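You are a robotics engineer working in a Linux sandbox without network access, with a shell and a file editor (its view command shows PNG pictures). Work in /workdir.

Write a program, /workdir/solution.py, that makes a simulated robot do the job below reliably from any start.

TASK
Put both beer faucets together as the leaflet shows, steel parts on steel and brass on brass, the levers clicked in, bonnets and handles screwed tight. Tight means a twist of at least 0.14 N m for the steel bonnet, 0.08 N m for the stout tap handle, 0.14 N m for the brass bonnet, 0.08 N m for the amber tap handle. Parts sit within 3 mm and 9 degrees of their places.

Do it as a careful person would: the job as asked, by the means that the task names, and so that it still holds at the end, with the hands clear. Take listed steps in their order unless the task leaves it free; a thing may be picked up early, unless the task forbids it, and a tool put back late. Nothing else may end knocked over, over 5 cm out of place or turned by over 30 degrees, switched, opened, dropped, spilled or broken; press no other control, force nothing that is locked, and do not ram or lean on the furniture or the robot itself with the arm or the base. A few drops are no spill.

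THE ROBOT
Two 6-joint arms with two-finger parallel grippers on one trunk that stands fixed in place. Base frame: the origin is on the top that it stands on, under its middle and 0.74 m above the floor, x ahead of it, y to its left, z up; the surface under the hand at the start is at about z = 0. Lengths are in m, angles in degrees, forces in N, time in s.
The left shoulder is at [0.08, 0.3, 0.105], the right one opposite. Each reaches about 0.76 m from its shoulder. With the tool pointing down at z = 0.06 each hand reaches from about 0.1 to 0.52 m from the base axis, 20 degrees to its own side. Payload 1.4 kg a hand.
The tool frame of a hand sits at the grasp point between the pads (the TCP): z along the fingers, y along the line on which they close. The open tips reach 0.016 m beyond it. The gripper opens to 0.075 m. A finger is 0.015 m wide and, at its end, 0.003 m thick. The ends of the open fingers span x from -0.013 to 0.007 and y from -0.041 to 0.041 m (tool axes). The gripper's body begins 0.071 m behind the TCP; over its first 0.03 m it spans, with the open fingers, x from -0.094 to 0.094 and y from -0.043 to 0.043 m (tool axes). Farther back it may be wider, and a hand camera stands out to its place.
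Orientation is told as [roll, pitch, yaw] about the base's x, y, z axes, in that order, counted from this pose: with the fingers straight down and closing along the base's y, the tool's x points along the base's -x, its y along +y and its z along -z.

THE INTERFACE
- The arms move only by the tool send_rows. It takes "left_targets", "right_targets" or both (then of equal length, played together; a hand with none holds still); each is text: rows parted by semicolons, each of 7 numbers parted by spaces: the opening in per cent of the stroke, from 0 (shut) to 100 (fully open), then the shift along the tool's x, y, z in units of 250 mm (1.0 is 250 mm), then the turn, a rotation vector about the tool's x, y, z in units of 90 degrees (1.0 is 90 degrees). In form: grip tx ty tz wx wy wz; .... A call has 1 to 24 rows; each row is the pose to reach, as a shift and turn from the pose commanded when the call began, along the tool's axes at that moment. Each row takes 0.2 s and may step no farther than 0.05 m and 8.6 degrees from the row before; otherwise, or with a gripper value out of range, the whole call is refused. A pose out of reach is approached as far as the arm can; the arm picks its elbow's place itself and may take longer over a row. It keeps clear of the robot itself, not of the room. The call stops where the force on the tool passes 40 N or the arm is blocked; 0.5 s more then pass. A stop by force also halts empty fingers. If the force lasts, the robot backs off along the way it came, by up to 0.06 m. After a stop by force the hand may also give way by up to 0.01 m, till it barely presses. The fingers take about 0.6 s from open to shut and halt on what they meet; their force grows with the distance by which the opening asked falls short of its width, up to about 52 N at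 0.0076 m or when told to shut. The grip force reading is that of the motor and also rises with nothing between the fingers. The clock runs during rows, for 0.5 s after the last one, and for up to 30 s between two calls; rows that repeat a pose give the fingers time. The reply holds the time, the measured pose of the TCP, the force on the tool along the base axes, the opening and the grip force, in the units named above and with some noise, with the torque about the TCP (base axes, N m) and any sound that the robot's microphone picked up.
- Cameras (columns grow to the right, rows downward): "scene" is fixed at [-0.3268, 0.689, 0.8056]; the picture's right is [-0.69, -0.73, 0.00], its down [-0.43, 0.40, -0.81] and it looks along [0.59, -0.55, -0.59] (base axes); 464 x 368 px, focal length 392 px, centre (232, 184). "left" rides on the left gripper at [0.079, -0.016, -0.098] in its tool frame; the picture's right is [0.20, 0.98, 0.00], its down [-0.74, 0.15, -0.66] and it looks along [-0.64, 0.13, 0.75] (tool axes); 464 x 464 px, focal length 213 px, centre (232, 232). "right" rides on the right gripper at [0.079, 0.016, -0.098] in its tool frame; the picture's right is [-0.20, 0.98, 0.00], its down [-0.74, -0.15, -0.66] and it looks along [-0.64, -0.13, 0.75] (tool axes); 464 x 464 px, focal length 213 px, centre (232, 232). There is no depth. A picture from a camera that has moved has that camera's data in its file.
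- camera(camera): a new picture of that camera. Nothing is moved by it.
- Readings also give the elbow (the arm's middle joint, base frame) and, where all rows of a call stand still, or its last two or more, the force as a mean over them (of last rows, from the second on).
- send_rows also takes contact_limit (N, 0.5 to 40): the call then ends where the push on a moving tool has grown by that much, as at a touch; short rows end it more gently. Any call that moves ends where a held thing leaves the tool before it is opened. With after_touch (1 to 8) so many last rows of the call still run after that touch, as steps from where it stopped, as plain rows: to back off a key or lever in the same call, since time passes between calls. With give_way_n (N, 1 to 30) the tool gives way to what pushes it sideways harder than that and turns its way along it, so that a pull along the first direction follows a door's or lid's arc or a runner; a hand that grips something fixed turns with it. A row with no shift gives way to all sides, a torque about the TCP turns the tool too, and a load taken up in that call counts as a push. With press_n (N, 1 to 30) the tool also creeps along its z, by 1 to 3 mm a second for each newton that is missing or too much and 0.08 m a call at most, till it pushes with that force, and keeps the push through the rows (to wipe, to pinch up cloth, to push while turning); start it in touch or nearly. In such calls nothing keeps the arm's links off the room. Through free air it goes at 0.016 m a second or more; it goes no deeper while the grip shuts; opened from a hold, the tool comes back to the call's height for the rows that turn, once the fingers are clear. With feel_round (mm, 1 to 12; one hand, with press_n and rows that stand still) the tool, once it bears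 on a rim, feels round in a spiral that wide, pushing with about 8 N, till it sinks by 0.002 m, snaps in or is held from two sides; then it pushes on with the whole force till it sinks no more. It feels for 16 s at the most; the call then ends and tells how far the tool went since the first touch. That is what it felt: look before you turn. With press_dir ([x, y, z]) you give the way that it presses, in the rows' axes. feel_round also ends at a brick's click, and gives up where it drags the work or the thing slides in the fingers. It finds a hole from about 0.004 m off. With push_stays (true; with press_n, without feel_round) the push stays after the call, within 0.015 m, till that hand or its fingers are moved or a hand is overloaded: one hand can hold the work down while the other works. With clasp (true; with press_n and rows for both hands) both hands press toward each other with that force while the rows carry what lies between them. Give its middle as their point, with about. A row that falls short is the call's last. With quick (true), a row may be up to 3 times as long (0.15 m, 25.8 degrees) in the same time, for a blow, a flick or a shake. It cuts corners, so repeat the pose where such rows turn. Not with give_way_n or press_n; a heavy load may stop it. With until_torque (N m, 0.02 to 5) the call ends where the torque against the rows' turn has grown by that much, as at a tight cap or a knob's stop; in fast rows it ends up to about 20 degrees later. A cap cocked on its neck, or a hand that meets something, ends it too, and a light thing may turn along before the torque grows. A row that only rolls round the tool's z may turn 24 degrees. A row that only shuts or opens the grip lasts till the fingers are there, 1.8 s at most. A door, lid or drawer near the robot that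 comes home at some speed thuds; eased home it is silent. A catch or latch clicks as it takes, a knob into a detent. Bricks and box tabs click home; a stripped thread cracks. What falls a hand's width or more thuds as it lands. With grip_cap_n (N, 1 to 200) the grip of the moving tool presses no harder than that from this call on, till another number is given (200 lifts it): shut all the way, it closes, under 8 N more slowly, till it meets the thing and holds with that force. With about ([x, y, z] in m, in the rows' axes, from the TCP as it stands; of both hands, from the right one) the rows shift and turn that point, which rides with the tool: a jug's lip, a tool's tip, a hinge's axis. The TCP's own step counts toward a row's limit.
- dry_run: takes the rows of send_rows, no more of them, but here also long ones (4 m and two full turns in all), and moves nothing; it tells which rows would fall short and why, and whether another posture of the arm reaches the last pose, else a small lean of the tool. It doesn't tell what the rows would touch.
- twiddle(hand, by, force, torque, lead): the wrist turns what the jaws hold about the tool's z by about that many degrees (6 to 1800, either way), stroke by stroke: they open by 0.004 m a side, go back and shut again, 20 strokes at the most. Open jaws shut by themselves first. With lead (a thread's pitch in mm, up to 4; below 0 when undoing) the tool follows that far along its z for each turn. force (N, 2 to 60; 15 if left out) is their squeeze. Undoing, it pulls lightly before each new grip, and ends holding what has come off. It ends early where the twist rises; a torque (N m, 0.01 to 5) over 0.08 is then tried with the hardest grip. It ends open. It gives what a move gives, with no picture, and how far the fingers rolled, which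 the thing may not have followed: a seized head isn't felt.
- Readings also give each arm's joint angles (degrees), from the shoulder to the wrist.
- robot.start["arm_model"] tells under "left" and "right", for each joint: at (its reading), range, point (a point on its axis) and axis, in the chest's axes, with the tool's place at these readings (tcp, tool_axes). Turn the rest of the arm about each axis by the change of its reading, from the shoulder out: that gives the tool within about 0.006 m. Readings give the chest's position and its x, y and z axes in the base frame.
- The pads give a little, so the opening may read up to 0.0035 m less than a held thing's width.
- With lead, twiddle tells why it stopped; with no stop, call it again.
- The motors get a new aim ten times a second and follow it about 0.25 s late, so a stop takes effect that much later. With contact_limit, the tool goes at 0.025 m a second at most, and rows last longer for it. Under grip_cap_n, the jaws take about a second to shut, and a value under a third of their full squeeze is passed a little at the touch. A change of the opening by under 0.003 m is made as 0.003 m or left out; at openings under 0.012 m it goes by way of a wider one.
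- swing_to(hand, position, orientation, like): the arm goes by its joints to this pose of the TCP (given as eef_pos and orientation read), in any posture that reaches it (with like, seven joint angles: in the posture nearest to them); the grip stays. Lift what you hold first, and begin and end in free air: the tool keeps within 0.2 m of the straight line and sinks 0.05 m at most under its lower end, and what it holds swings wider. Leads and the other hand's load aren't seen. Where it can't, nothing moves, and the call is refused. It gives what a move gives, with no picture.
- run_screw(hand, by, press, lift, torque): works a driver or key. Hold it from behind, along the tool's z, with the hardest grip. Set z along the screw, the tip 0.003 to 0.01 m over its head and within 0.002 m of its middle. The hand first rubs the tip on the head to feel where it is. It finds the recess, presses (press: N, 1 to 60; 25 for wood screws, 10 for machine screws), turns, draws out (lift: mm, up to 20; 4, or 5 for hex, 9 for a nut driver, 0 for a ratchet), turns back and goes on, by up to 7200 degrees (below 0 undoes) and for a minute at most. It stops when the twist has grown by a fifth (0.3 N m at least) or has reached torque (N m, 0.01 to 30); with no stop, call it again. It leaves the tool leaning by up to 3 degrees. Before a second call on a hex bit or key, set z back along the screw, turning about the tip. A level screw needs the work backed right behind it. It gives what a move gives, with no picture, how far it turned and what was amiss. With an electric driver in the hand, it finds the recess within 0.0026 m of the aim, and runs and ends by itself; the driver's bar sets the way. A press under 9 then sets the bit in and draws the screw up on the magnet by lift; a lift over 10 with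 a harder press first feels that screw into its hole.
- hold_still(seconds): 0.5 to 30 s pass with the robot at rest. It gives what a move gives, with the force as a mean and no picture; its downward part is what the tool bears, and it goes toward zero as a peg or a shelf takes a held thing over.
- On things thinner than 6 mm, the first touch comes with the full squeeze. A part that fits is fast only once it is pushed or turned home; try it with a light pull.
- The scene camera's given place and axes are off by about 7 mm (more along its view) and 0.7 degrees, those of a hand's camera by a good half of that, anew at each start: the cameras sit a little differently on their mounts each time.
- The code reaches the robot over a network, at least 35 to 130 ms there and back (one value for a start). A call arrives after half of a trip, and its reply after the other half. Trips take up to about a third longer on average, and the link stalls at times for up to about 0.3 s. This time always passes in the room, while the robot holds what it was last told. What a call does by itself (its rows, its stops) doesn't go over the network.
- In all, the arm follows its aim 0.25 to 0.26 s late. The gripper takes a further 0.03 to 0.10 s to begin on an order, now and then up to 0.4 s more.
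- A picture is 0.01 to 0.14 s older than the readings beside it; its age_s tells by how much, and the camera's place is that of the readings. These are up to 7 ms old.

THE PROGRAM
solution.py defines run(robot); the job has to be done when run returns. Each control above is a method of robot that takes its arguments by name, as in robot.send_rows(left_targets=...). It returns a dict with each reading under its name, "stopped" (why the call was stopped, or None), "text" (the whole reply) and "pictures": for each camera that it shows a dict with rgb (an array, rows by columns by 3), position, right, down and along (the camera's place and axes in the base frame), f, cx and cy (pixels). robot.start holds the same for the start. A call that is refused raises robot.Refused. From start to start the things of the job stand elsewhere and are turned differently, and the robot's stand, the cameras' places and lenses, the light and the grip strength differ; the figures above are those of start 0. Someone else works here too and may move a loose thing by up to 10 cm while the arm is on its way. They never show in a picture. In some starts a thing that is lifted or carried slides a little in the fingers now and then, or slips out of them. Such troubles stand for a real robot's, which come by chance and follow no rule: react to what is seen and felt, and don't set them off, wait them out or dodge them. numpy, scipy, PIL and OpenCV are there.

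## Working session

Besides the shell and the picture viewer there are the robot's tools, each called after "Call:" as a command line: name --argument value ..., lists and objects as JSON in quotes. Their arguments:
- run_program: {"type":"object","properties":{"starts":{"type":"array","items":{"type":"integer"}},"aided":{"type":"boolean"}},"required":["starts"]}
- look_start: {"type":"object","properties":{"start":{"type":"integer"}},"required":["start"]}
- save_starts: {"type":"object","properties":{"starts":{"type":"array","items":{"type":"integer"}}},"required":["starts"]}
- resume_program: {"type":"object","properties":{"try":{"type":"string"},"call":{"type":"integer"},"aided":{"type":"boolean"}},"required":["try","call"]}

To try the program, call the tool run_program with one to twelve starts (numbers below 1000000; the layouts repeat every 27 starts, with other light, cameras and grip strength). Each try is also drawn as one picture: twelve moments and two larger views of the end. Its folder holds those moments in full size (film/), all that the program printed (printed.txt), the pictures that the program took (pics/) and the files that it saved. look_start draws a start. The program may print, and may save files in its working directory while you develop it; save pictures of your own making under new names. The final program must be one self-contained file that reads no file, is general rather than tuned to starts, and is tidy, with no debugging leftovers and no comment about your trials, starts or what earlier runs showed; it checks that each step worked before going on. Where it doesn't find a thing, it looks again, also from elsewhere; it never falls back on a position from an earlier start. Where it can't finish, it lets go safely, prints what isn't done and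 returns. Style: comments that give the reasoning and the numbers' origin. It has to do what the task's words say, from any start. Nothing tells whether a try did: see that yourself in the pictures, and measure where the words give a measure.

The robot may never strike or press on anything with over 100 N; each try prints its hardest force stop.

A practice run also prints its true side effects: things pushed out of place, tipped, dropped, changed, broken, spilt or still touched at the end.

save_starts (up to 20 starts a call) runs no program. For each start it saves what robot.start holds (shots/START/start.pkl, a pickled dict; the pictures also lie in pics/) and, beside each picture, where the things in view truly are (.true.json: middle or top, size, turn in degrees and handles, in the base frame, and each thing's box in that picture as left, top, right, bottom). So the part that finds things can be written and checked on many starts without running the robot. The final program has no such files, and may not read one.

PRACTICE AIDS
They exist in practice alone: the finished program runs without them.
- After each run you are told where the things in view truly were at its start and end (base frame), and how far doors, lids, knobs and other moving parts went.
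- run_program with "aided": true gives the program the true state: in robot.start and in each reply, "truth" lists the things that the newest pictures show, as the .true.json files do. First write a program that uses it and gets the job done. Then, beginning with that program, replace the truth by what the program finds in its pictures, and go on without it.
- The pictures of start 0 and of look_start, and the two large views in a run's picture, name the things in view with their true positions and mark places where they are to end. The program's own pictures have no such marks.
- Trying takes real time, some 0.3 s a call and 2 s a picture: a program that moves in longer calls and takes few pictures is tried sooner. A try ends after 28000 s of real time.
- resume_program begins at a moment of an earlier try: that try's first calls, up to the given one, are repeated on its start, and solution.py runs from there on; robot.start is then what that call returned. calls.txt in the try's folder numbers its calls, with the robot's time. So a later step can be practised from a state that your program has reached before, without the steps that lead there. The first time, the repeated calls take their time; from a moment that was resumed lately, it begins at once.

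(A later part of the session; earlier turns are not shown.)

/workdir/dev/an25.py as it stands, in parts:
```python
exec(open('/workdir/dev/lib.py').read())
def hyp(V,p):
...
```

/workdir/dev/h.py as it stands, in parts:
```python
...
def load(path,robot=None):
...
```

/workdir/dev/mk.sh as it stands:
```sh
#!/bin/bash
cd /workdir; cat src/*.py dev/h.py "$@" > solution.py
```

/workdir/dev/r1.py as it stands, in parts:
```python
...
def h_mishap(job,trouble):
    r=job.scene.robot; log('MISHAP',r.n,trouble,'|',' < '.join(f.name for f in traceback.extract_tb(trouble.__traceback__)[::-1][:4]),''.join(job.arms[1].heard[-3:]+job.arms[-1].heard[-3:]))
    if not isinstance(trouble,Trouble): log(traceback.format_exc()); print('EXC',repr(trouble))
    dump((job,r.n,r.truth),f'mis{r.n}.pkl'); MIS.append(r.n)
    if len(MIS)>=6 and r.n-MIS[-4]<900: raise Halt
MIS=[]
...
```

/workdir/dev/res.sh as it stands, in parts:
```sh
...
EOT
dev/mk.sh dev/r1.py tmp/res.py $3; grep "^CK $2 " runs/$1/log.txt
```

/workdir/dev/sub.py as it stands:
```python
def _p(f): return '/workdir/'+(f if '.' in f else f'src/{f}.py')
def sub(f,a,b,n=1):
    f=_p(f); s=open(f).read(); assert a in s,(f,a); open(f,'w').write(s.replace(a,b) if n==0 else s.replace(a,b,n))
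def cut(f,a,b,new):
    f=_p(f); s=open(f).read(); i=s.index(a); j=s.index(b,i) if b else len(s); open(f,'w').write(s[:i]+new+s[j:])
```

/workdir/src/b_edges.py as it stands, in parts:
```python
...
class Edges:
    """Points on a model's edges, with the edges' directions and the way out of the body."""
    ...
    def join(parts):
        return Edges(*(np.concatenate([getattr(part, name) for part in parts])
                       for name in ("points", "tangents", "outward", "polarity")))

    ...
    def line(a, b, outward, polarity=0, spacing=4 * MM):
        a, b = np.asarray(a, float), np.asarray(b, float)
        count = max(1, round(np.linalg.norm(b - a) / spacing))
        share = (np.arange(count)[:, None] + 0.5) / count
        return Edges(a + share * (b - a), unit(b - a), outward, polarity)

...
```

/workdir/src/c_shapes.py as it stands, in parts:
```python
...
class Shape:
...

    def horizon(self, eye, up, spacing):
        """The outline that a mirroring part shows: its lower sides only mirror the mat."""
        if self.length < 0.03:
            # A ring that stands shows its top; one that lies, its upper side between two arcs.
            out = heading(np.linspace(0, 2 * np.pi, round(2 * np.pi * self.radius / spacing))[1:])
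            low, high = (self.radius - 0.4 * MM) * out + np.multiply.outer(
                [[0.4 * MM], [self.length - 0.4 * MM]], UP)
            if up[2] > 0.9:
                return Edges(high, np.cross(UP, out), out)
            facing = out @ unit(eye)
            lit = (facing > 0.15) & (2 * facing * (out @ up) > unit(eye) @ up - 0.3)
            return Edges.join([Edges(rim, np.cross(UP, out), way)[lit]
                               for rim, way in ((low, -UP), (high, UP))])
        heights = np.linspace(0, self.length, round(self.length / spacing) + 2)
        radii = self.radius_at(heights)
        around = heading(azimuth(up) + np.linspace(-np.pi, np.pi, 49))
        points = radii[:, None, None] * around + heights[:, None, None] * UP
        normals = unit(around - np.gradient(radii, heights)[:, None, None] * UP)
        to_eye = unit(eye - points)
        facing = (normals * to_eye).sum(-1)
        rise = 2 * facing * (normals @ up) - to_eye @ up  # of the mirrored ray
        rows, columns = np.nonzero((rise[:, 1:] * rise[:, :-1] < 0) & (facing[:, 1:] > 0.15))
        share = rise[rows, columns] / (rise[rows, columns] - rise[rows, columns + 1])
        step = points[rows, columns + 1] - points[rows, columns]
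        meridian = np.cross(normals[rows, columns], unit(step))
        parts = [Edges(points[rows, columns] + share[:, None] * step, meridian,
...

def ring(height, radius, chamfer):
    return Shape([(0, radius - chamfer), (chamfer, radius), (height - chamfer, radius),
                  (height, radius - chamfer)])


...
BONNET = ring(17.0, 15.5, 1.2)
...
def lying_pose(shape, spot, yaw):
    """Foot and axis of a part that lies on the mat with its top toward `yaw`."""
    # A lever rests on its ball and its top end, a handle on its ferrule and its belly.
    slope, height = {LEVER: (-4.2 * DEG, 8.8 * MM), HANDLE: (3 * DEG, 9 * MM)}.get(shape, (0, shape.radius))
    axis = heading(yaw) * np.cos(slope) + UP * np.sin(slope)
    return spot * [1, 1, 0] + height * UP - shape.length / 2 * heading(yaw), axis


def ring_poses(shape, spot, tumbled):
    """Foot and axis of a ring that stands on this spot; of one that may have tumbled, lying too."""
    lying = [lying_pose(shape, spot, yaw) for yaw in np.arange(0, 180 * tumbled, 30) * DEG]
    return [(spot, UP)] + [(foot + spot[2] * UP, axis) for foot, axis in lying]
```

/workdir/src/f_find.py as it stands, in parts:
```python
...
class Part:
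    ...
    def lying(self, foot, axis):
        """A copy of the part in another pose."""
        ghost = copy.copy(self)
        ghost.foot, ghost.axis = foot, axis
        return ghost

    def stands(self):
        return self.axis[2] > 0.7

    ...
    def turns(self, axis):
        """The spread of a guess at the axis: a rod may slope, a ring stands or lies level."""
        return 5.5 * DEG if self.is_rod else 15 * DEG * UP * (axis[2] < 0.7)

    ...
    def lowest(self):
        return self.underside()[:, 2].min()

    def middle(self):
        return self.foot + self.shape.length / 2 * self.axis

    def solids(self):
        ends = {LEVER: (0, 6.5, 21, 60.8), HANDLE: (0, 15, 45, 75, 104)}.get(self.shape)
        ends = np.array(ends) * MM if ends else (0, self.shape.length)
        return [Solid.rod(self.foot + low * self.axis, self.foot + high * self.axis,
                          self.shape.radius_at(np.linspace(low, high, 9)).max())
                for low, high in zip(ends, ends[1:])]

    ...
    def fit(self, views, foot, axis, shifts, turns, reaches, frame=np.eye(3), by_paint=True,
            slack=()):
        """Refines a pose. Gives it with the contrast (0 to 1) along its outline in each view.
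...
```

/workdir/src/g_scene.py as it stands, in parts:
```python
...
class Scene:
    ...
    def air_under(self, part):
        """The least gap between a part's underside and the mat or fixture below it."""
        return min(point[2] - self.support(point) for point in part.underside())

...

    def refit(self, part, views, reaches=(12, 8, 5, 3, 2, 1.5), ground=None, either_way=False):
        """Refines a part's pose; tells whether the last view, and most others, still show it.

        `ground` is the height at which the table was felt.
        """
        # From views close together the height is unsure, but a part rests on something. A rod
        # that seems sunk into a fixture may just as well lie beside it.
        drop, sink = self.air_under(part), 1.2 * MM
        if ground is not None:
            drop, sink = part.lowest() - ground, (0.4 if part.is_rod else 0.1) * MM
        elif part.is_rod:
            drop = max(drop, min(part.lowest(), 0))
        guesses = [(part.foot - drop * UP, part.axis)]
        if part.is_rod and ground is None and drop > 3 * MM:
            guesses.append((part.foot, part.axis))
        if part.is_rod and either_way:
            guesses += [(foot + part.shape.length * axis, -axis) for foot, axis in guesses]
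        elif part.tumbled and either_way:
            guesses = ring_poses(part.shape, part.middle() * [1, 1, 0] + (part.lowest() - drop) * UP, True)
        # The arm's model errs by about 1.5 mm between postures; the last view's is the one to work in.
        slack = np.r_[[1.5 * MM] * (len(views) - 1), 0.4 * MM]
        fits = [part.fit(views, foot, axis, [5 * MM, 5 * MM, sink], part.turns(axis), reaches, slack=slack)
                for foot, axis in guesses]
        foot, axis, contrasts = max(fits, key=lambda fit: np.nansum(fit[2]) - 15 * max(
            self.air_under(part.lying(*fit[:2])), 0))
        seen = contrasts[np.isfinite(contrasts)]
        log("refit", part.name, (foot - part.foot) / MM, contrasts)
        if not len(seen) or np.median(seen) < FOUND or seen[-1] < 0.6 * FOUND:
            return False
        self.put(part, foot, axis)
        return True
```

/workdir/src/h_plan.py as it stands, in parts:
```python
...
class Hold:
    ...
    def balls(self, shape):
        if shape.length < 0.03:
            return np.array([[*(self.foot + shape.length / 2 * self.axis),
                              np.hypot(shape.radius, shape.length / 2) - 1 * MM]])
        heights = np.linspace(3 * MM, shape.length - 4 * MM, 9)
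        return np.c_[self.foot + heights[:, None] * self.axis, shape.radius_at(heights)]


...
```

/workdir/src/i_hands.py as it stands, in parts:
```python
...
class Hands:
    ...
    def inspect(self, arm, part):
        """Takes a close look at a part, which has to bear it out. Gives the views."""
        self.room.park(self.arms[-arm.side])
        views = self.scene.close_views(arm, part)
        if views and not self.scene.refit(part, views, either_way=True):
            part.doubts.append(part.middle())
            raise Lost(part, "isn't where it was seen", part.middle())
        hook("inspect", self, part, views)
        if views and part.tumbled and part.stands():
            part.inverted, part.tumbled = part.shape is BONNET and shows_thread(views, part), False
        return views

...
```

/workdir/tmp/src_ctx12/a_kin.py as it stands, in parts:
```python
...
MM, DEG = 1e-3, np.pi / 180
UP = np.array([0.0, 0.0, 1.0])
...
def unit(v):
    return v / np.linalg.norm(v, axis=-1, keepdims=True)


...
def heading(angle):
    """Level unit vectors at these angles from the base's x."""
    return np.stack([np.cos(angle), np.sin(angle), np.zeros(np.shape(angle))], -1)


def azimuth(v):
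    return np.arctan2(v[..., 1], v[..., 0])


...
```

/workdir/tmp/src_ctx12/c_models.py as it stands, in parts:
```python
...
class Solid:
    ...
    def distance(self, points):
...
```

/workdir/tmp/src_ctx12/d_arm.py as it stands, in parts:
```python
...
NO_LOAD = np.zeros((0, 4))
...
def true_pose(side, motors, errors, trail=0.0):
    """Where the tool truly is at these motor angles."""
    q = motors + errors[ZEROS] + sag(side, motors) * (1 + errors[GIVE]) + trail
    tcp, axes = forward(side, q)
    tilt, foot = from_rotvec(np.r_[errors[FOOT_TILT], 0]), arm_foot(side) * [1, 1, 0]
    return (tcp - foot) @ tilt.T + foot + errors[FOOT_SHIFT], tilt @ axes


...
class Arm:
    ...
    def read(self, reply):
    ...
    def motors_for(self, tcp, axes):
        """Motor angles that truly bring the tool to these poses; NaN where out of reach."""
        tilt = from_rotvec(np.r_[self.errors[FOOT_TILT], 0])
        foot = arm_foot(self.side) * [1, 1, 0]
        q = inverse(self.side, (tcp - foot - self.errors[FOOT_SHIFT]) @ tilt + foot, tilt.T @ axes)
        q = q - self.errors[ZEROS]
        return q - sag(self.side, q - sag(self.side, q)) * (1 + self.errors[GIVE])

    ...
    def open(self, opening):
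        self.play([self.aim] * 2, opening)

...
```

```bash
cd /workdir && sed -n '/##### drop brass bonnet/,/FETCHED/p' runs/074_start35/log.txt | grep -vE "^reached" | grep -n "" | grep -B7 -A3 -E "MISHAP|FETCHED" | cut -c1-170; grep -B8 -A2 "MISHAP 1370" runs/074_start35/log.txt | cut -c1-170; grep -B6 -A2 -E "MISHAP.*(seen|moved)" runs/074_start2[78]/log.txt | cut -c1-200
for k in 27 28 35; do grep INSPECT runs/074_start$k/log.txt | sed 's/.*INSPECT//' | awk '{t=$(NF-1); print $1,$2,$3,t}' | sort | uniq -c; done
```

```text
49:  INSPECT brass bonnet stands [-0. -0.  1.] (array([-1.71, -0.51,  1.33]), 180, -121.0)
50:thread [np.float32(0.41986924), np.float32(1.2332718)]
51:refit brass bonnet [ 0.21  0.44 -2.29] [0.65 0.89 0.6 ]
52:felt 0.5 seen -0.5
53:refit brass bonnet [ 0.03  0.02 -0.01] [0.64 0.89 0.61]
54:brass bonnet right lean 57 merit 0.68 
55:refit brass bonnet [ -0.31   2.52 -19.08] [0.25 0.29]
56:MISHAP 441 the brass bonnet isn't where it was seen | inspect < take < fetch < again 
57:refit amber handle [ 0.67 -0.21  1.64] [0.78 0.68 0.86]
58:refit steel bonnet [-0.05 -1.68  0.85] [0.61 0.88 0.75 0.86]
59:find brass bonnet 0.37 [ 217.57 -381.45   16.85] [-0.13  0.99 -0.  ]
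--
61:refit brass bonnet [ 0.15  0.82 -0.16] [0.84 0.78]
62:  INSPECT brass bonnet lies [-0.1   0.99 -0.  ] (array([-2.15,  2.82,  0.69]), 90, -174.0)
63:refit brass bonnet [-0.48 -0.39  0.63] [0.82 0.78 0.8 ]
64:felt 0.4 seen 1.8
65:refit brass bonnet [ 0.13 -0.04  0.02] [0.82 0.78 0.8 ]
66:brass bonnet right lean 22 merit 1.00 
67:refit brass bonnet [ 0.69 -2.52 -0.29] [0.7 0. ]
68:MISHAP 502 the brass bonnet isn't where it was seen | inspect < take < fetch < again 
69:refit amber handle [ 0.39 -0.58 -0.92] [0.73 0.83 0.78]
70:refit steel bonnet [ 0.17  2.01 -0.55] [0.87 0.89 0.93 0.77]
71:find brass bonnet 0.60 [ 201.9  -428.75    1.01] [-0.  0.  1.]
--
130:refit brass bonnet [ 0.05 -0.04  0.02] [0.46 0.87 0.82]
131:brass bonnet right lean 57 merit 0.71 
132:refit brass bonnet [  0.32 -12.2    0.14] [0.78 0.8 ]
133:  INSPECT brass bonnet lies [0.18 0.98 0.  ] (array([-1.74,  1.77, -0.36]), 90, -11.0)
134:refit brass bonnet [ 0.18  0.68 -0.19] [0.79 0.8  0.79]
135:felt 0.6 seen -0.0
136:refit brass bonnet [-0.04 -0.   -0.01] [0.79 0.8  0.79]
137:MISHAP 810 the brass bonnet can't be taken in a way that suits its faucet | fetch < again < insist 
138:brass bonnet right lean 22 merit 0.99 
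139:refit brass bonnet [ 2.23 -4.04  2.53] [0.66 0.81]
140:  INSPECT brass bonnet stands [-0. -0.  1.] (array([-1.16, -0.69,  2.03]), 180, 153.0)
--
184:brass bonnet right lean 57 merit 0.72 
185:refit brass bonnet [-10.99  -8.56 -18.67] [0.47 0.44]
186:  INSPECT brass bonnet stands [ 0. -0.  1.] (array([-2.58, -5.3 , -9.67]), 90, 170.0)
187:thread [np.float32(1.066261), np.float32(0.5953344)]
188:refit brass bonnet [0.72 3.94 7.64] [0.49 0.49 0.54]
189:hold [ 0.6  -0.   -0.88] [0.52]
190:  true hold [ 0.01 -0.16 -1.7 ] tilt 0/90
191:FETCHED brass bonnet 90 1036
refit first cup [0.14 0.37 0.14] [0.94 0.88 0.97 0.9 ]
find steel bonnet 0.87 [ 230.01 -285.98    0.66] [0. 0. 1.]
steel bonnet right lean 22 merit 0.99 
refit steel bonnet [0.07 0.64 1.41] [0.7  0.93]
  INSPECT steel bonnet stands [0. 0. 1.] (array([-1.92,  1.66,  1.57]), 180, 167.0)
thread [np.float32(0.36603922), np.float32(0.8363575)]
refit steel bonnet [-0.11 -0.88  0.23] [0.7  0.92 0.8 ]
felt 9.2 seen 2.3
MISHAP 1370 the steel bonnet has something in the way beside it | reach_down < take < fetch < again 
refit first cup [-0.07  0.03 -0.64] [0.97 0.85 0.94 0.94]
find steel bonnet 0.89 [ 229.72 -286.76   -0.28] [0. 0. 1.]
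runs/074_start27/log.txt-refit steel bonnet [ 0.72  1.89 -1.16] [0.93 0.81 0.66]
runs/074_start27/log.txt-felt -0.5 seen 0.6
runs/074_start27/log.txt-refit steel bonnet [ 0.35 -0.    0.05] [0.94 0.81 0.66]
runs/074_start27/log.txt-reached [-0.09 -0.41  0.24] False False
runs/074_start27/log.txt-steel bonnet right lean 57 merit 0.62 
runs/074_start27/log.txt-refit steel bonnet [  1.12 -16.02  -1.26] [0.18 0.12]
runs/074_start27/log.txt:MISHAP 2110 the steel bonnet isn't where it was seen | inspect < take < fetch < again 
runs/074_start27/log.txt-refit first seat [-0.28  0.5   1.42] [0.89 0.95 0.95 0.88]
runs/074_start27/log.txt-find steel bonnet 0.68 [ 246.16 -297.73   15.69] [-0.55  0.84 -0.  ]
--
runs/074_start28/log.txt-refit brass bonnet [-0.15 -0.06 -0.  ] [0.78 0.87 0.88]
runs/074_start28/log.txt-reached [-0.17  0.18 -0.37] False False
runs/074_start28/log.txt-brass bonnet left lean 57 merit 0.56 
runs/074_start28/log.txt-refit brass bonnet [-7.21 -8.06 -5.6 ] [0.38 0.43]
runs/074_start28/log.txt-  INSPECT brass bonnet lies [0.42 0.91 0.  ] (array([-3.06, 11.5 , -6.1 ]), 90, -142.0)
runs/074_start28/log.txt-refit brass bonnet [ 0.01 -5.77  5.24] [0.59 0.62 0.14]
runs/074_start28/log.txt:MISHAP 496 the brass bonnet was moved | take < fetch < again < insist 
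runs/074_start28/log.txt-find brass bonnet 0.73 [286.7  319.75  16.13] [-0.62  0.78  0.  ]
runs/074_start28/log.txt-brass bonnet left lean 57 merit 0.94 
      2 brass bonnet lies 90,
      1 brass bonnet stands 0,
      2 brass bonnet stands 180,
      1 brass collar lies 90,
      1 brass collar stands 0,
      1 first cup stands 180,
      1 first seat stands 0,
     39 steel bonnet lies 90,
      1 steel bonnet stands 0,
     39 steel bonnet stands 180,
      1 steel collar stands 0,
     30 brass bonnet lies 90,
     30 brass bonnet stands 180,
      1 brass collar stands 0,
      3 first cup lies 90,
      1 first cup stands 0,
      1 first seat stands 180,
      6 steel bonnet lies 90,
      1 steel bonnet stands 0,
      6 steel bonnet stands 180,
      1 steel collar stands 180,
     12 brass bonnet lies 90,
     13 brass bonnet stands 180,
      1 brass bonnet stands 90,
      1 brass collar stands 0,
      1 first cup stands 180,
      1 first seat lies 90,
      1 first seat stands 0,
      1 steel bonnet lies 90,
      1 steel bonnet stands 0,
      2 steel bonnet stands 180,
      3 steel collar lies 90,
      1 steel collar stands 180,
```

```bash
cd /workdir && cat > tmp/a.py <<'EOF'
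exec(open('/workdir/dev/lib.py').read())
job,n,truth=load('runs/074_start35/mis1370.pkl'); sc=job.scene; a=sc.arms[-1]; q=job.planner.spurned[-1][-1]
tcp,axes=true_pose(-1,q,a.errors); print(q/DEG,tcp/MM,axes, 'lean',np.arccos(-axes[2,2])/DEG)
for dz in (0,-6):
    m=a.motors_for(tcp+dz*MM*UP,axes); P,R=sc.room.balls(a,m,0.044,NO_LOAD)
    for name,S in sc.room.solids.items():
        if S:
            d=np.min([s.distance(P)-R for s in S],0); d[:4]=9
            if d.min()<0.012: print(dz,name,d.argmin(),d.min()/MM,P[d.argmin()]/MM,R[d.argmin()]/MM)
    g=P[:,2]-R; k=np.argsort(g)[:60]; print([(i,round(g[i]/MM,1)) for i in k if R[i]>6*MM][:6])
print([ (b.middle/MM,b.half/MM) for b in sc.boards]); print(truth['drying board'])
EOF
python3 tmp/a.py; sed -n 1360,1370p runs/074_start35/calls.txt | cut -c1-150
cat > tmp/b.py <<'EOF'
exec(open('/workdir/dev/lib.py').read())
import collections
D=collections.defaultdict(list)
for f in sorted(glob.glob('runs/07[34]*/ring_*.pkl')):
    V,p,t,_=load(f); key=(p.name.replace('first ',''),t['tilt']==90)
    if len(D[key])>=12: continue
    H=[]
    for foot,axis in ring_poses(p.shape,p.middle()*[1,1,0],True):
        g,a,c=p.fit(V,foot,axis,[5*MM,5*MM,1.2*MM],p.turns(axis),(12,8,5,3,2,1.5),slack=[1.5*MM,.4*MM]); H.append((np.nanmean(c),p.lying(g,a).lowest()/MM,c.min()))
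    right,wrong=(max(H[1:]),H[0]) if key[1] else (H[0],max(H[1:]))
    D[key].append((right[0],wrong[0],right[1],wrong[1]))
for k,v in D.items(): print(k,'\n',np.array(v).T)
EOF
python3 tmp/b.py
```

```text
[-42.34  -9.52 149.77  51.92  59.45  68.08] [ 227.73 -291.65   25.24] [[ 0.32  0.92  0.2 ]
 [ 0.78 -0.38  0.49]
 [ 0.53  0.   -0.85]] lean 32.00004946933888
0 brass bonnet 56 8.842194334462835 [ 221.9  -397.19   30.12] 14.0
0 steel bonnet 13 6.324410121176533 [ 207.84 -278.26   12.53] 1.7
[(np.int64(33), np.float64(16.1)), (np.int64(56), np.float64(16.1)), (np.int64(26), np.float64(17.3)), (np.int64(49), np.float64(17.3)), (np.int64(29), np.float64(17.5)), (np.int64(52), np.float64(17.5))]
-6 brass bonnet 56 7.351415198218277 [ 221.9  -397.19   24.12] 14.0
-6 steel bonnet 18 6.182835183823233 [ 206.27 -279.43   19.98] 3.0
[(np.int64(33), np.float64(10.1)), (np.int64(56), np.float64(10.1)), (np.int64(26), np.float64(11.3)), (np.int64(49), np.float64(11.3)), (np.int64(29), np.float64(11.5)), (np.int64(52), np.float64(11.5))]
[(array([361.6, 210.1,   5. ]), array([60., 35.,  5.])), (array([361.6, 180.1,  13.5]), array([14. , 13.5])), (array([361.6, 240.1,  13.5]), array([ 6. , 13.5])), (array([ 382.4, -282.6,    5. ]), array([60., 35.,  5.])), (array([ 382.4, -252.6,   13.5]), array([14. , 13.5])), (array([ 382.4, -312.6,   13.5]), array([ 6. , 13.5]))]
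[{'name': 'drying board', 'centre': [0.386, -0.284, 0.014], 'size': [0.12, 0.07, 0.027], 'yaw': -90.0, 'tilt': 0, 'foot_top_z': [0.0, 0.027]}, {'name': 'drying board', 'centre': [0.367, 0.208, 0.014], 'size': [0.12, 0.07, 0.027], 'yaw': -89.0, 'tilt': 0, 'foot_top_z': [0.0, 0.027]}]
1360 1937.0 s send_rows
1361 1937.1 s dry_run
1362 1937.1 s camera
1363 1938.8 s send_rows
1364 1941.3 s send_rows
1365 1942.3 s send_rows
1366 1943.3 s send_rows
1367 1944.4 s send_rows
1368 1945.4 s send_rows
1369 1946.3 s send_rows
1370 1948.1 s send_rows
('brass bonnet', True) 
 [[ 0.78  0.85  0.74  0.85  0.78  0.79  0.84  0.71  0.82  0.71  0.82  0.8 ]
 [ 0.31  0.57  0.24  0.47  0.32  0.51  0.51  0.25  0.44  0.46  0.48  0.55]
 [ 0.97  0.27 -1.82  0.22  0.45  0.97  0.34 -0.52  0.39  0.72  0.26  0.91]
 [ 1.73  3.84 -2.3   4.    1.94  5.53  4.6  -3.97  5.01  4.21  4.84  4.06]]
('brass bonnet', False) 
 [[ 0.64  0.68  0.89  0.9   0.84  0.89  0.8   0.92  0.67  0.84  0.82  0.81]
 [ 0.33  0.55  0.54  0.6   0.65  0.53  0.52  0.54  0.49  0.54  0.52  0.53]
 [ 1.77  1.22  1.12 -1.02  1.04  0.81 -1.09  0.62  0.56  0.45 -0.91 -1.29]
 [-1.71 -3.43 -3.02 -3.07 -4.77 -2.2  -3.17 -4.64 -1.1  -2.39 -2.62 -3.42]]
('brass collar', False) 
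 [[ 0.76  0.75  0.83  0.76]
 [ 0.64  0.63  0.67  0.61]
 [-0.16  0.54  0.45 -1.01]
 [-1.4  -1.68 -0.11 -1.4 ]]
('cup', False) 
 [[ 0.93  0.93  0.88  0.96  0.9 ]
 [ 0.81  0.78  0.72  0.75  0.75]
 [ 1.36  0.28 -0.31  1.25  0.51]
 [-0.35 -0.94 -0.64 -0.17 -0.69]]
('cup', True) 
 [[0.95 0.78 0.95 0.94]
 [0.66 0.67 0.72 0.74]
 [0.55 1.1  0.96 0.47]
 [2.98 2.65 1.23 1.14]]
('seat', False) 
 [[ 0.87  0.85  0.95  0.91  0.84]
 [ 0.7   0.75  0.83  0.67  0.73]
 [ 1.6   1.09  1.73  0.94  0.28]
 [ 0.11 -0.77  1.19 -0.41 -1.05]]
('seat', True) 
 [[0.81 0.86]
 [0.47 0.46]
 [1.2  1.33]
 [2.47 2.13]]
('steel bonnet', False) 
 [[ 0.8   0.82  0.85  0.72  0.85  0.78  0.83  0.91  0.85  0.83  0.86  0.88]
 [ 0.4   0.35  0.4   0.37  0.41  0.41  0.36  0.4   0.39  0.36  0.42  0.41]
 [ 2.92 -0.19  1.68  1.76  2.02  1.58  0.42  1.51  1.53  0.65  1.6   1.13]
 [-3.04 -3.69 -5.53 -3.32 -3.77 -3.14 -3.79 -6.38 -3.63 -5.67 -3.47 -5.89]]
('steel bonnet', True) 
 [[ 0.72  0.67  0.71  0.73  0.66  0.73  0.72  0.76  0.64  0.81  0.79  0.66]
 [ 0.34  0.27  0.3   0.25  0.13  0.37  0.29  0.28  0.15  0.26  0.26  0.14]
 [ 3.72  1.17  1.89  1.09  0.27  1.38  1.41  1.39  1.45  1.22  1.18  2.36]
 [ 5.5   5.65 -0.73  1.13 -0.1   6.06  1.52  2.53  2.63 -0.25  0.81  0.63]]
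('steel collar', False) 
 [[ 0.89  0.86  0.92  0.85  0.91]
 [ 0.37  0.52  0.47  0.46  0.39]
 [ 1.39  0.45 -0.51 -0.04  1.4 ]
 [ 0.43 -0.52 -0.42 -0.13 -0.27]]
('steel collar', True) 
 [[ 0.61  0.66  0.6   0.74]
 [ 0.56  0.62  0.57  0.67]
 [ 0.04 -0.29  0.44  0.19]
 [-0.34  0.69  0.07 -0.41]]
('brass collar', True) 
 [[0.92]
 [0.56]
 [0.1 ]
 [0.78]]
```

```bash
cd /workdir && cat > tmp/b.py <<'EOF'
import sys
src=open('/workdir/dev/lib.py').read()
exec(src)
base=open('src/c_shapes.py').read(); i=base.index('    def horizon'); j=base.index('\n\ndef ring(')
import textwrap
for th in ('- 0.3','- 0.1','+ 0.0','+ 0.15'):
  G=globals(); exec(textwrap.dedent(base[i:j]).replace('unit(eye) @ up - 0.3','unit(eye) @ up '+th),G); Shape.horizon=G['horizon']
  for pat in ('steel_collar','steel_bonnet'):
    R=[]
    for f in sorted(glob.glob(f'runs/07[34]*/ring_{pat}*.pkl'))[::1 if 'collar' in pat else 7]:
        V,p,t,_=load(f); H=[]
        for foot,axis in ring_poses(p.shape,p.middle()*[1,1,0],True):
            g,a,c=p.fit(V,foot,axis,[5*MM,5*MM,1.2*MM],p.turns(axis),(12,8,5,3,2,1.5),slack=[1.5*MM,.4*MM]); H.append((np.nanmean(c),azimuth(a)/DEG%180))
        b=max(H[1:]); R.append((t['tilt']==90,H[0][0],b[0],(b[1]-t['yaw'])%180))
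    R=np.array(R); print(th,pat,'lying:',R[R[:,0]==1,1:].T,'standing: worst lie',R[R[:,0]==0,2].max())
EOF
python3 tmp/b.py
```

```text
- 0.3 steel_collar lying: [[  0.56   0.62   0.57   0.67]
 [  0.61   0.66   0.6    0.74]
 [173.05   7.2   88.8    2.18]] standing: worst lie 0.5220778067906697
- 0.3 steel_bonnet lying: [[ 0.29  0.27  0.23  0.32  0.26  0.31]
 [ 0.72  0.75  0.8   0.6   0.7   0.71]
 [90.   87.94 89.13 88.46 88.85 89.31]] standing: worst lie 0.43692911185470285
- 0.1 steel_collar lying: [[  0.56   0.62   0.57   0.67]
 [  0.63   0.69   0.65   0.76]
 [169.87  92.66  89.34   3.48]] standing: worst lie 0.5455409288406372
- 0.1 steel_bonnet lying: [[ 0.29  0.27  0.23  0.32  0.26  0.31]
 [ 0.75  0.77  0.84  0.63  0.74  0.75]
 [89.99 88.56 88.86 89.48 88.41 89.11]] standing: worst lie 0.44093728405118326
+ 0.0 steel_collar lying: [[  0.56   0.62   0.57   0.67]
 [  0.63   0.69   0.63   0.8 ]
 [171.07  93.73  89.66   3.42]] standing: worst lie 0.5479993600111741
+ 0.0 steel_bonnet lying: [[ 0.29  0.27  0.23  0.32  0.26  0.31]
 [ 0.76  0.78  0.85  0.63  0.77  0.76]
 [89.97 88.86 88.56 89.93 88.66 89.23]] standing: worst lie 0.45690806945164997
+ 0.15 steel_collar lying: [[  0.56   0.62   0.57   0.67]
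 [  0.67   0.69   0.63   0.77]
 [170.11  10.42  89.76   3.18]] standing: worst lie 0.5460183674638921
+ 0.15 steel_bonnet lying: [[ 0.29  0.27  0.23  0.32  0.26  0.31]
 [ 0.76  0.77  0.87  0.63  0.81  0.75]
 [90.05 89.54 88.52 91.09 88.55 89.05]] standing: worst lie 0.47973023978146634
```

```bash
cd /workdir && cat > tmp/e.py <<'EOF'
exec(open('dev/sub.py').read())
cut('c_shapes','''            # A ring that stands shows its top;''','''        heights = np.linspace(0, self.length, round''','''            # A ring that stands shows its top; one that lies, its upper side between two arcs.
            out = heading(azimuth(up) + np.linspace(-np.pi, np.pi, round(2 * np.pi * self.radius / spacing))[1:])
            low, high = (self.radius - 0.4 * MM) * out + np.multiply.outer(
                [[0.4 * MM], [self.length - 0.4 * MM]], UP)
            along = np.cross(UP, out)
            if up[2] > 0.9:
                return Edges(high, along, out)
            facing = out @ unit(eye)
            lit = np.flatnonzero((facing > 0) & (2 * facing * (out @ up) > unit(eye) @ up))
            parts = [Edges(low, along, -UP)[lit], Edges(high, along, UP)[lit]]
            if self is not BONNET and len(lit):  # knurls blur the sides of the band
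                parts += [Edges.line(low[k], high[k], way * along[k], 0, spacing)
                          for k, way in ((lit[0], -1), (lit[-1], 1))]
            return Edges.join(parts)
''')
EOF
python3 tmp/e.py; sed -i "s/for th in .*/for th in ('',):/" tmp/b.py; python3 tmp/b.py
```

```text
 steel_collar lying: [[ 0.56  0.62  0.57  0.67]
 [ 0.6   0.62  0.66  0.6 ]
 [89.9  92.89 90.6   3.43]] standing: worst lie 0.5078108349309759
 steel_bonnet lying: [[ 0.28  0.28  0.23  0.32  0.26  0.31]
 [ 0.76  0.78  0.84  0.63  0.78  0.76]
 [89.98 88.7  88.6  90.45 88.82 89.32]] standing: worst lie 0.4602338123321533
```

```bash
cd /workdir && cat > tmp/e.py <<'EOF'
exec(open('dev/sub.py').read())
cut('g_scene','''        guesses = [(part.foot - drop * UP, part.axis)]''','''        seen = contrasts[np.isfinite(contrasts)]''','''        guesses = [(part.foot - drop * UP, part.axis)]
        if part.is_rod and ground is None and drop > 3 * MM:
            guesses.append((part.foot, part.axis))
        if part.is_rod and any_way:
            guesses += [(foot + part.shape.length * axis, -axis) for foot, axis in guesses]
        elif part.tumbled and any_way:
            spot = part.middle() * [1, 1, 0] + (part.lowest() - drop) * UP
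            guesses = ring_poses(part.shape, spot, True, azimuth(part.axis))
        # The arm's model errs by about 1.5 mm between postures; the last view's is the one to work in.
        slack = np.r_[[1.5 * MM] * (len(views) - 1), 0.4 * MM]
        fits = [part.fit(views, foot, axis, [5 * MM, 5 * MM, sink], part.turns(axis), reaches, slack=slack)
                for foot, axis in guesses]
        # The patch that a steel ring shows on its side passes for a standing ring's top nearly as well.
        foot, axis, contrasts = max(fits, key=lambda fit: (
            np.nansum(fit[2] + 0.15 * (part.mirrors and fit[1][2] < 0.7))
            - 15 * max(self.air_under(part.lying(*fit[:2])), 0)))
''')
sub('g_scene','either_way=False','any_way=False')
sub('g_scene','''        `ground` is the height at which the table was felt.
''','''        `ground` is the height at which the table was felt. With `any_way`, a rod may lie the
        other way round, and a ring that has tumbled may stand or lie.
''')
sub('c_shapes','''def ring_poses(shape, spot, tumbled):''','''def ring_poses(shape, spot, tumbled, yaw=0.0):''')
sub('c_shapes','''[lying_pose(shape, spot, yaw) for yaw in np.arange(0, 180 * tumbled, 30) * DEG]''','''[lying_pose(shape, spot, yaw + off) for off in np.arange(-60, 91, 30) * DEG if tumbled]''')
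sub('i_hands','''        if views and not self.scene.refit(part, views, either_way=True):
''','''        # A ring may have rolled so far that a first fit only comes near it.
        if views and not all(self.scene.refit(part, views, any_way=True) for _ in range(1 + part.tumbled)):
''')
sub('dev/r1.py',"    if len(MIS)>=6 and r.n-MIS[-4]<900: raise Halt","    if len(MIS)>=6 and r.n-MIS[-4]<900 or r.n>2600: raise Halt")
EOF
python3 tmp/e.py; cat > tmp/b.py <<'EOF'
exec(open('/workdir/dev/lib.py').read())
import collections
job,_,_=load('runs/074_start35/mis1370.pkl'); sc=job.scene; sc.room.solids={'x':[]}; log=lambda *a:0
rng=np.random.default_rng(0); D=collections.defaultdict(collections.Counter); N=collections.Counter()
for f in sorted(glob.glob('runs/07[34]*/ring_*.pkl')):
    V,p,t,_=load(f); key=(p.name.replace('first ',''),t['tilt']==90); N[key]+=1
    if N[key]>8 or p.stands()==key[1]: continue
    sc.parts=[p]; f0,a0=p.foot,p.axis
    for off in (0,8,16):
        p.foot,p.axis,p.tumbled=f0+off*MM*heading(rng.uniform(0,6.3)),a0,True
        ok=all(sc.refit(p,V,any_way=True) for _ in range(2)); mid=f0+a0*p.shape.length/2
        D[key]['lost' if not ok else 'ATT' if p.stands()==key[1] else 'PLACE' if np.linalg.norm(p.middle()-mid)>4*MM else 'YAW' if p.axis@a0<0.95 else 'ok']+=1
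for k,v in D.items(): print(k,dict(v))
EOF
python3 tmp/b.py
```

```text
('brass bonnet', True) {'ok': 19, 'lost': 5}
('brass bonnet', False) {'ok': 17, 'lost': 7}
('brass collar', False) {'ok': 8, 'lost': 4}
('cup', False) {'ok': 12, 'lost': 3}
('cup', True) {'ok': 9, 'lost': 3}
('seat', False) {'PLACE': 3, 'ok': 6, 'lost': 6}
('seat', True) {'ok': 3, 'lost': 3}
('steel bonnet', False) {'PLACE': 3, 'ok': 17, 'lost': 4}
('steel bonnet', True) {'PLACE': 2, 'lost': 2, 'ok': 20}
('steel collar', False) {'ok': 10, 'lost': 5}
('steel collar', True) {'PLACE': 3, 'YAW': 5, 'ok': 2, 'lost': 2}
('brass collar', True) {'ok': 2, 'lost': 1}
```

```bash
cd /workdir; dev/mk.sh dev/r1.py; python3 -c "
import ast;ast.parse(open('solution.py').read())"
```

```text
(no output)
```

Call:
run_program --starts '[32,37,39,56]' --aided true

```text
start 32: the program ran to its end; ended at 2351 s after 1371 calls; force stops 0; side effects: none; picture: runs/075_start32/film.png
truly, at the start (base frame, m): bearing cup middle [0.354, 0.159, 0.006], turned 44.0 degrees; steel collar middle [0.086, -0.001, 0.007], turned 90.0 degrees; lever seat middle [0.047, -0.145, 0.005], turned 20.0 degrees; steel lever middle [0.336, -0.167, 0.007], turned 33.0 degrees; steel bonnet middle [0.169, -0.286, 0.009], turned 80.0 degrees; stout tap handle middle [0.307, 0.218, 0.021], turned 174.0 degrees; brass lever middle [0.215, 0.364, 0.007], turned -14.0 degrees; brass bonnet middle [0.146, 0.268, 0.009], turned -115.0 degrees; amber tap handle middle [0.271, -0.388, 0.011], turned -143.0 degrees; faucet parts card middle [0.526, -0.347, 0.142], turned -80.0 degrees; drying board middle [0.31, -0.255, 0.014], turned -90.0 degrees; drying board middle [0.279, 0.244, 0.014], turned -87.0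 degrees; leaflet middle [0.556, 0.391, 0.133], turned -75.0 degrees
truly, at the end (base frame, m): steel collar middle [0.185, 0.06, 0.147], turned 11.0 degrees; brass collar middle [0.185, -0.06, 0.147], turned -15.0 degrees; steel bonnet middle [0.185, 0.06, 0.132], turned -138.0 degrees; stout tap handle middle [0.185, 0.061, 0.207], turned -49.0 degrees; brass bonnet middle [0.185, -0.06, 0.132], turned 148.0 degrees; amber tap handle middle [0.185, -0.061, 0.207], turned 69.0 degrees; drying board middle [0.31, -0.255, 0.014], turned -90.0 degrees; drying board middle [0.279, 0.244, 0.014], turned -87.0 degrees; faucet parts card middle [0.526, -0.347, 0.142], turned -80.0 degrees; leaflet middle [0.556, 0.391, 0.133], turned -75.0 degrees

start 37: the program ran to its end; ended at 2260 s after 1419 calls; force stops 0; side effects: none; picture: runs/075_start37/film.png
truly, at the start (base frame, m): lever seat middle [0.145, 0.224, 0.005], turned -146.0 degrees; steel collar middle [0.321, 0.416, 0.007], turned 83.0 degrees; lever seat middle [0.007, -0.161, 0.005], turned 147.0 degrees; bearing cup middle [0.448, -0.131, 0.006], turned 143.0 degrees; brass collar middle [0.095, 0.014, 0.007], turned 141.0 degrees; steel lever middle [0.083, -0.133, 0.007], turned -115.0 degrees; steel bonnet middle [0.335, -0.361, 0.009], turned -136.0 degrees; stout tap handle middle [0.226, 0.275, 0.021], turned -88.0 degrees; brass lever middle [0.361, 0.334, 0.007], turned -101.0 degrees; brass bonnet middle [0.402, 0.103, 0.009], turned -82.0 degrees; amber tap handle middle [0.332, -0.143, 0.012], turned -79.0 degrees; leaflet middle [0.517, 0.394, 0.133], turned -80.0 degrees; faucet parts card middle [0.58, -0.323, 0.142], turned -111.0 degrees; drying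 board middle [0.246, 0.279, 0.014], turned -87.0 degrees; drying board middle [0.26, -0.222, 0.014], turned -89.0 degrees
truly, at the end (base frame, m): steel collar middle [0.185, 0.06, 0.147], turned -58.0 degrees; brass collar middle [0.185, -0.06, 0.147], turned 56.0 degrees; steel bonnet middle [0.185, 0.06, 0.132], turned -54.0 degrees; stout tap handle middle [0.185, 0.06, 0.207], turned -33.0 degrees; brass bonnet middle [0.185, -0.06, 0.132], turned -121.0 degrees; amber tap handle middle [0.185, -0.061, 0.207], turned 61.0 degrees; drying board middle [0.246, 0.279, 0.014], turned -87.0 degrees; drying board middle [0.26, -0.223, 0.014], turned -89.0 degrees; leaflet middle [0.517, 0.394, 0.133], turned -80.0 degrees; faucet parts card middle [0.58, -0.323, 0.142], turned -111.0 degrees
Mishap: the left hand was stopped: stopped in row 8 (left hand): the held thing left the tool; the commanded pose is now the measured one.
Mishap: the brass bonnet slipped out.

start 39: the program ran to its end; ended at 2084 s after 1215 calls; force stops 0; side effects: none; picture: runs/075_start39/film.png
truly, at the start (base frame, m): bearing cup middle [0.362, 0.149, 0.006], turned -121.0 degrees; steel collar middle [0.474, 0.08, 0.007], turned 169.0 degrees; lever seat middle [0.341, -0.157, 0.005], turned 155.0 degrees; bearing cup middle [0.359, -0.373, 0.006], turned -149.0 degrees; steel lever middle [0.29, -0.389, 0.007], turned -142.0 degrees; stout tap handle middle [0.163, 0.291, 0.011], turned 15.0 degrees; brass lever middle [0.233, 0.357, 0.007], turned 31.0 degrees; brass bonnet middle [0.149, 0.109, 0.009], turned 48.0 degrees; amber tap handle middle [0.182, -0.306, 0.011], turned -178.0 degrees; drying board middle [0.36, 0.255, 0.014],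 turned -90.0 degrees; drying board middle [0.36, -0.255, 0.014], turned -90.0 degrees; leaflet middle [0.526, 0.359, 0.133], turned -90.0 degrees; faucet parts card middle [0.633, -0.329, 0.142], turned -110.0 degrees
truly, at the end (base frame, m): steel collar middle [0.235, 0.06, 0.147], turned 143.0 degrees; brass collar middle [0.235, -0.06, 0.147], turned 1.0 degrees; steel bonnet middle [0.235, 0.06, 0.132], turned -45.0 degrees; stout tap handle middle [0.235, 0.06, 0.207], turned -41.0 degrees; brass bonnet middle [0.235, -0.06, 0.132], turned 26.0 degrees; amber tap handle middle [0.235, -0.061, 0.207], turned 57.0 degrees; drying board middle [0.36, 0.255, 0.014], turned -90.0 degrees; drying board middle [0.36, -0.255, 0.014], turned -90.0 degrees; leaflet middle [0.526, 0.359, 0.133], turned -90.0 degrees; faucet parts card middle [0.633, -0.329, 0.142], turned -110.0 degrees

start 56: the program ran to its end; ended at 2432 s after 1483 calls; force stops 0; side effects: none; picture: runs/075_start56/film.png
truly, at the start (base frame, m): bearing cup middle [0.423, 0.172, 0.006], turned 57.0 degrees; steel collar middle [0.123, 0.107, 0.007], turned 14.0 degrees; bearing cup middle [0.084, -0.04, 0.006], turned 99.0 degrees; brass collar middle [0.417, -0.057, 0.007], turned -121.0 degrees; steel bonnet middle [0.469, -0.34, 0.009], turned 119.0 degrees; stout tap handle middle [0.199, 0.406, 0.011], turned 114.0 degrees; brass lever middle [0.175, 0.225, 0.007], turned -80.0 degrees; brass bonnet middle [0.299, 0.401, 0.009], turned -169.0 degrees; amber tap handle middle [0.279, -0.257, 0.011], turned -28.0 degrees; drying board middle [0.36, 0.305, 0.014], turned -90.0 degrees; drying board middle [0.36, -0.205, 0.014], turned -90.0 degrees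; faucet parts card middle [0.603, -0.26, 0.142], turned -82.0 degrees; leaflet middle [0.595, 0.436, 0.133], turned -78.0 degrees
truly, at the end (base frame, m): steel collar middle [0.235, 0.11, 0.147], turned -30.0 degrees; brass collar middle [0.235, -0.01, 0.147], turned 76.0 degrees; steel bonnet middle [0.235, 0.11, 0.132], turned -173.0 degrees; stout tap handle middle [0.235, 0.111, 0.207], turned -131.0 degrees; brass bonnet middle [0.235, -0.01, 0.132], turned 109.0 degrees; amber tap handle middle [0.237, -0.01, 0.206], turned 68.0 degrees; drying board middle [0.36, 0.305, 0.014], turned -90.0 degrees; drying board middle [0.36, -0.205, 0.014], turned -90.0 degrees; leaflet middle [0.595, 0.436, 0.133], turned -78.0 degrees; faucet parts card middle [0.603, -0.26, 0.142], turned -82.0 degrees
Mishap: the right hand was stopped: stopped in row 2 (right hand): the arm was blocked; the commanded pose is now the measured one.
Mishap: the right hand was stopped: stopped in row 2 (right hand): the arm was blocked; the commanded pose is now the measured one.
```

```bash
cd /workdir; grep -B3 -A22 "MISHAP.*left the tool" runs/075_start37/log.txt | cut -c1-170; echo; grep -B9 -A3 "MISHAP" runs/075_start56/log.txt | cut -c1-210; for k in 32 37 39 56; do grep -E "^(seat|cup) |^END" runs/075_start$k/log.txt | cut -c1-28 | tr '\n' ' '; echo; done
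```

```text
felt -0.7 seen 0.5
refit brass bonnet [ 0.79 -0.38  0.02] [0.9  0.78 0.92]
reached [-0.16 -0.2   0.87] False False
MISHAP 703 the left hand was stopped: stopped in row 8 (left hand): the held thing left the tool; the commanded pose is now the measured one | trace < glide < shift < tak
MISHAP 703 the brass bonnet slipped out | check_grip < get_free < recover 
find brass bonnet 0.85 [385.34 146.19   0.56] [ 0. -0.  1.]
brass bonnet left lean 22 merit 0.98 
refit brass bonnet [ 0.98  0.41 -1.21] [0.92 0.93]
refit brass bonnet [ 0.01  0.01 -0.01] [0.92 0.93]
  INSPECT brass bonnet stands [0. 0. 1.] (array([-8.67,  6.61, -1.16]), 0, -76.0)
thread [np.float32(1.6472278), np.float32(0.13941392)]
refit brass bonnet [-0.75  0.02  1.29] [0.92 0.92 0.92]
felt -0.6 seen 0.6
refit brass bonnet [ 0.82 -0.27  0.02] [0.92 0.93 0.92]
reached [-0.17  0.48 -0.76] False False
hold [ 1.1   0.   -1.93] [0.9]
  true hold [-10.14   6.79   0.95] tilt 1/2
  true over [-6.99  4.55  0.65] tilt 0/0
sink [0. 0.] [-1.04  0.58  9.34]
sink [0. 0.] [-0.15  0.24 -2.69]
left 950 width 30.6  [-0.67 -0.97 -0.1 ]
left 800 width 30.4  [-0.47 -0.58 -0.88]
left 650 width 30.6  [-0.75 -0.88 -0.25]
left 500 width 30.6  [-0.03 -0.23  0.46]
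left 350 width 30.3  [-0.51 -0.65 -0.75]
left 200 width 30.6  [-0.11 -0.55  0.29]

left 500 width 25.9  [-0.55  1.97 -0.59]
left 380 width 26.2  [-0.63  1.07 -1.62]
left 260 width 25.4  [-0.26  1.19 -0.99]
left 140 width 26.2  [ 0.15  1.71 -0.19]
left 20 width 26.2  [-0.29  0.19 -0.56]
left 0 width 25.4  [-2.22  0.68  0.12]
   rel (256, 40.0, 1, [0.234, 0.11, 0.206])
twists [0.16] idle 0.09 right lean 38 [90. 45.] 
   rel (236, -4.0, 5, [0.239, 0.116, 0.207])
MISHAP 1109 the right hand was stopped: stopped in row 2 (right hand): the arm was blocked; the commanded pose is now the measured one | trace < stroke < felt_stroke < tighten 
   rel (236, -25.0, 2, [0.235, 0.112, 0.207])
MISHAP 1136 the right hand was stopped: stopped in row 2 (right hand): the arm was blocked; the commanded pose is now the measured one | trace < stroke < felt_stroke < tighten 
   rel (237, -45.0, 2, [0.236, 0.112, 0.207])
twists [0.2] idle 0.02 right lean 38 [90. 45.] 
   rel (237, -89.0, 5, [0.24, 0.115, 0.207])
seat 0.18438585 seat 0.33674306 cup 0.41889682 cup 0.54683095 END 1371 2351.1 MB 571 
seat 0.7399275 seat 0.46631074 cup 0.7023417 cup 0.6636963 END 1419 2259.6 MB 573 
seat 0.52761483 seat 0.37797052 cup 0.6862415 cup 0.6716227 END 1215 2084.3 MB 556 
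seat 1.469179 seat 0.13578779 cup 0.626394 cup 0.6700174 END 1483 2432.2 MB 563 
```

```bash
cd /workdir && for k in 32 37 39 56; do echo == $k; grep -E "^(=====|twists|straight|  true straight|   rel)" runs/075_start$k/log.txt | awk '/=====/{if(l)print l; l=""; if($3~/bonnet|handle/)print $3,$4; next} /^twists/{l=$0;next} /rel/{r=r" "$2; next} {if(l)print l,r; l="";r=""; print}' | cut -c1-150; done
```

```text
== 32
bonnet steel
twists [0.28 0.27] idle 0.09 right lean 22 [82.5 52.5] 
bonnet brass
twists [0.31 0.32] idle 0.10 right lean 22 [75. 45.] 
handle steel
twists [0.16 0.14] idle 0.12 left lean 38 [-37.5 -82.5] 
handle brass
twists [0.15 0.14] idle 0.16 right lean 38 [82.5 37.5]   (349, (339, (339, (32, (23, (23, (249, (235, (230, (119, (105, (102,
straight 1.6 [-0.77  1.03  0.09] [ 0.44  0.6  57.29] [0.8  0.82]
  true straight [0.185, 0.061, 0.207] 1 -50.0
straight 0.6 [-0.65 -0.1   1.1 ] [ 0.33  0.7  57.29] [0.79 0.87]
  true straight [0.185, 0.061, 0.207] 0 -49.0
straight 1.2 [-1.07 -1.1   1.78] [ 0.51  0.09 57.29] [0.87 0.9 ]
  true straight [0.185, -0.061, 0.207] 0 69.0
== 37
bonnet steel
twists [0.31 0.3 ] idle 0.06 left lean 22 [-45. -75.] 
bonnet brass
twists [0.33 0.32] idle 0.08 left lean 22 [-52.5 -82.5] 
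handle steel
twists [0.16 0.17] idle 0.07 right lean 32 [97.5 52.5] 
handle brass
twists [0.2  0.15] idle 0.10 right lean 38 [90. 45.]   (95, (89, (89, (115, (115, (115, (276, (256, (255, (121, (106, (102,
straight 0.8 [-0.45 -0.54  2.84] [ 0.16 -0.18 57.3 ] [0.78 0.87]
  true straight [0.185, 0.06, 0.207] 0 -33.0
straight 1.6 [-0.33 -0.4   2.71] [-1.24 -0.28 57.28] [0.8  0.86]
  true straight [0.183, -0.061, 0.207] 1 61.0
straight 0.1 [-0.05 -0.07  2.56] [-0.06  0.06 57.3 ] [0.8  0.84]
  true straight [0.185, -0.061, 0.207] 0 61.0
== 39
bonnet steel
twists [0.28 0.31] idle 0.06 left lean 22 [-30. -60.] 
bonnet brass
twists [0.24 0.29] idle 0.11 right lean 22 [75. 45.] 
handle steel
twists [0.21 0.21] idle 0.11 left lean 32 [-30. -75.] 
handle brass
twists [0.22 0.26] idle 0.12 right lean 32 [75. 30.]   (89, (81, (81, (261, (253, (254, (272, (252, (252, (110, (90, (89,
straight 0.2 [-0.3  -0.13  0.83] [ 0.08  0.16 57.3 ] [0.83 0.81]
  true straight [0.235, 0.06, 0.207] 0 -41.0
straight 0.7 [-0.22 -0.6   2.08] [-0.2  -0.03 57.3 ] [0.71 0.78]
  true straight [0.235, -0.061, 0.207] 0 57.0
== 56
bonnet steel
twists [0.35 0.35] idle 0.09 left lean 22 [-30. -60.] 
bonnet brass
twists [0.35 0.33] idle 0.07 left lean 22 [-37.5 -67.5] 
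handle steel
twists [0.2  0.21] idle 0.01 right lean 38 [90. 45.] 
handle brass
twists [0.18 0.18] idle 0.03 right lean 32 [82.5 37.5]   (306, (306, (306, (323, (319, (319, (256, (236, (236, (237, (237, (237, (99, (79, (80,
straight 1.4 [0.86 0.45 2.75] [ 0.18  0.48 57.29] [0.82 0.8 ]
  true straight [0.235, 0.111, 0.207] 1 -133.0
straight 0.6 [ 0.78 -0.03  2.72] [-0.24  0.27 57.29] [0.82 0.81]
  true straight [0.235, 0.111, 0.207] 0 -131.0
straight 1.9 [-0.08  0.31  0.29] [-1.97 -0.12 57.26] [0.7  0.77]
  true straight [0.232, -0.011, 0.207] 2 62.0
straight 1.3 [0.35 0.01 0.02] [-1.77 -0.05 57.27] [0.68 0.75]
  true straight [0.233, -0.011, 0.206] 2 64.0
straight 0.7 [0.68 0.26 2.78] [-1.42  0.02 57.28] [0.74 0.77]
  true straight [0.233, -0.01, 0.206] 1 67.0
```

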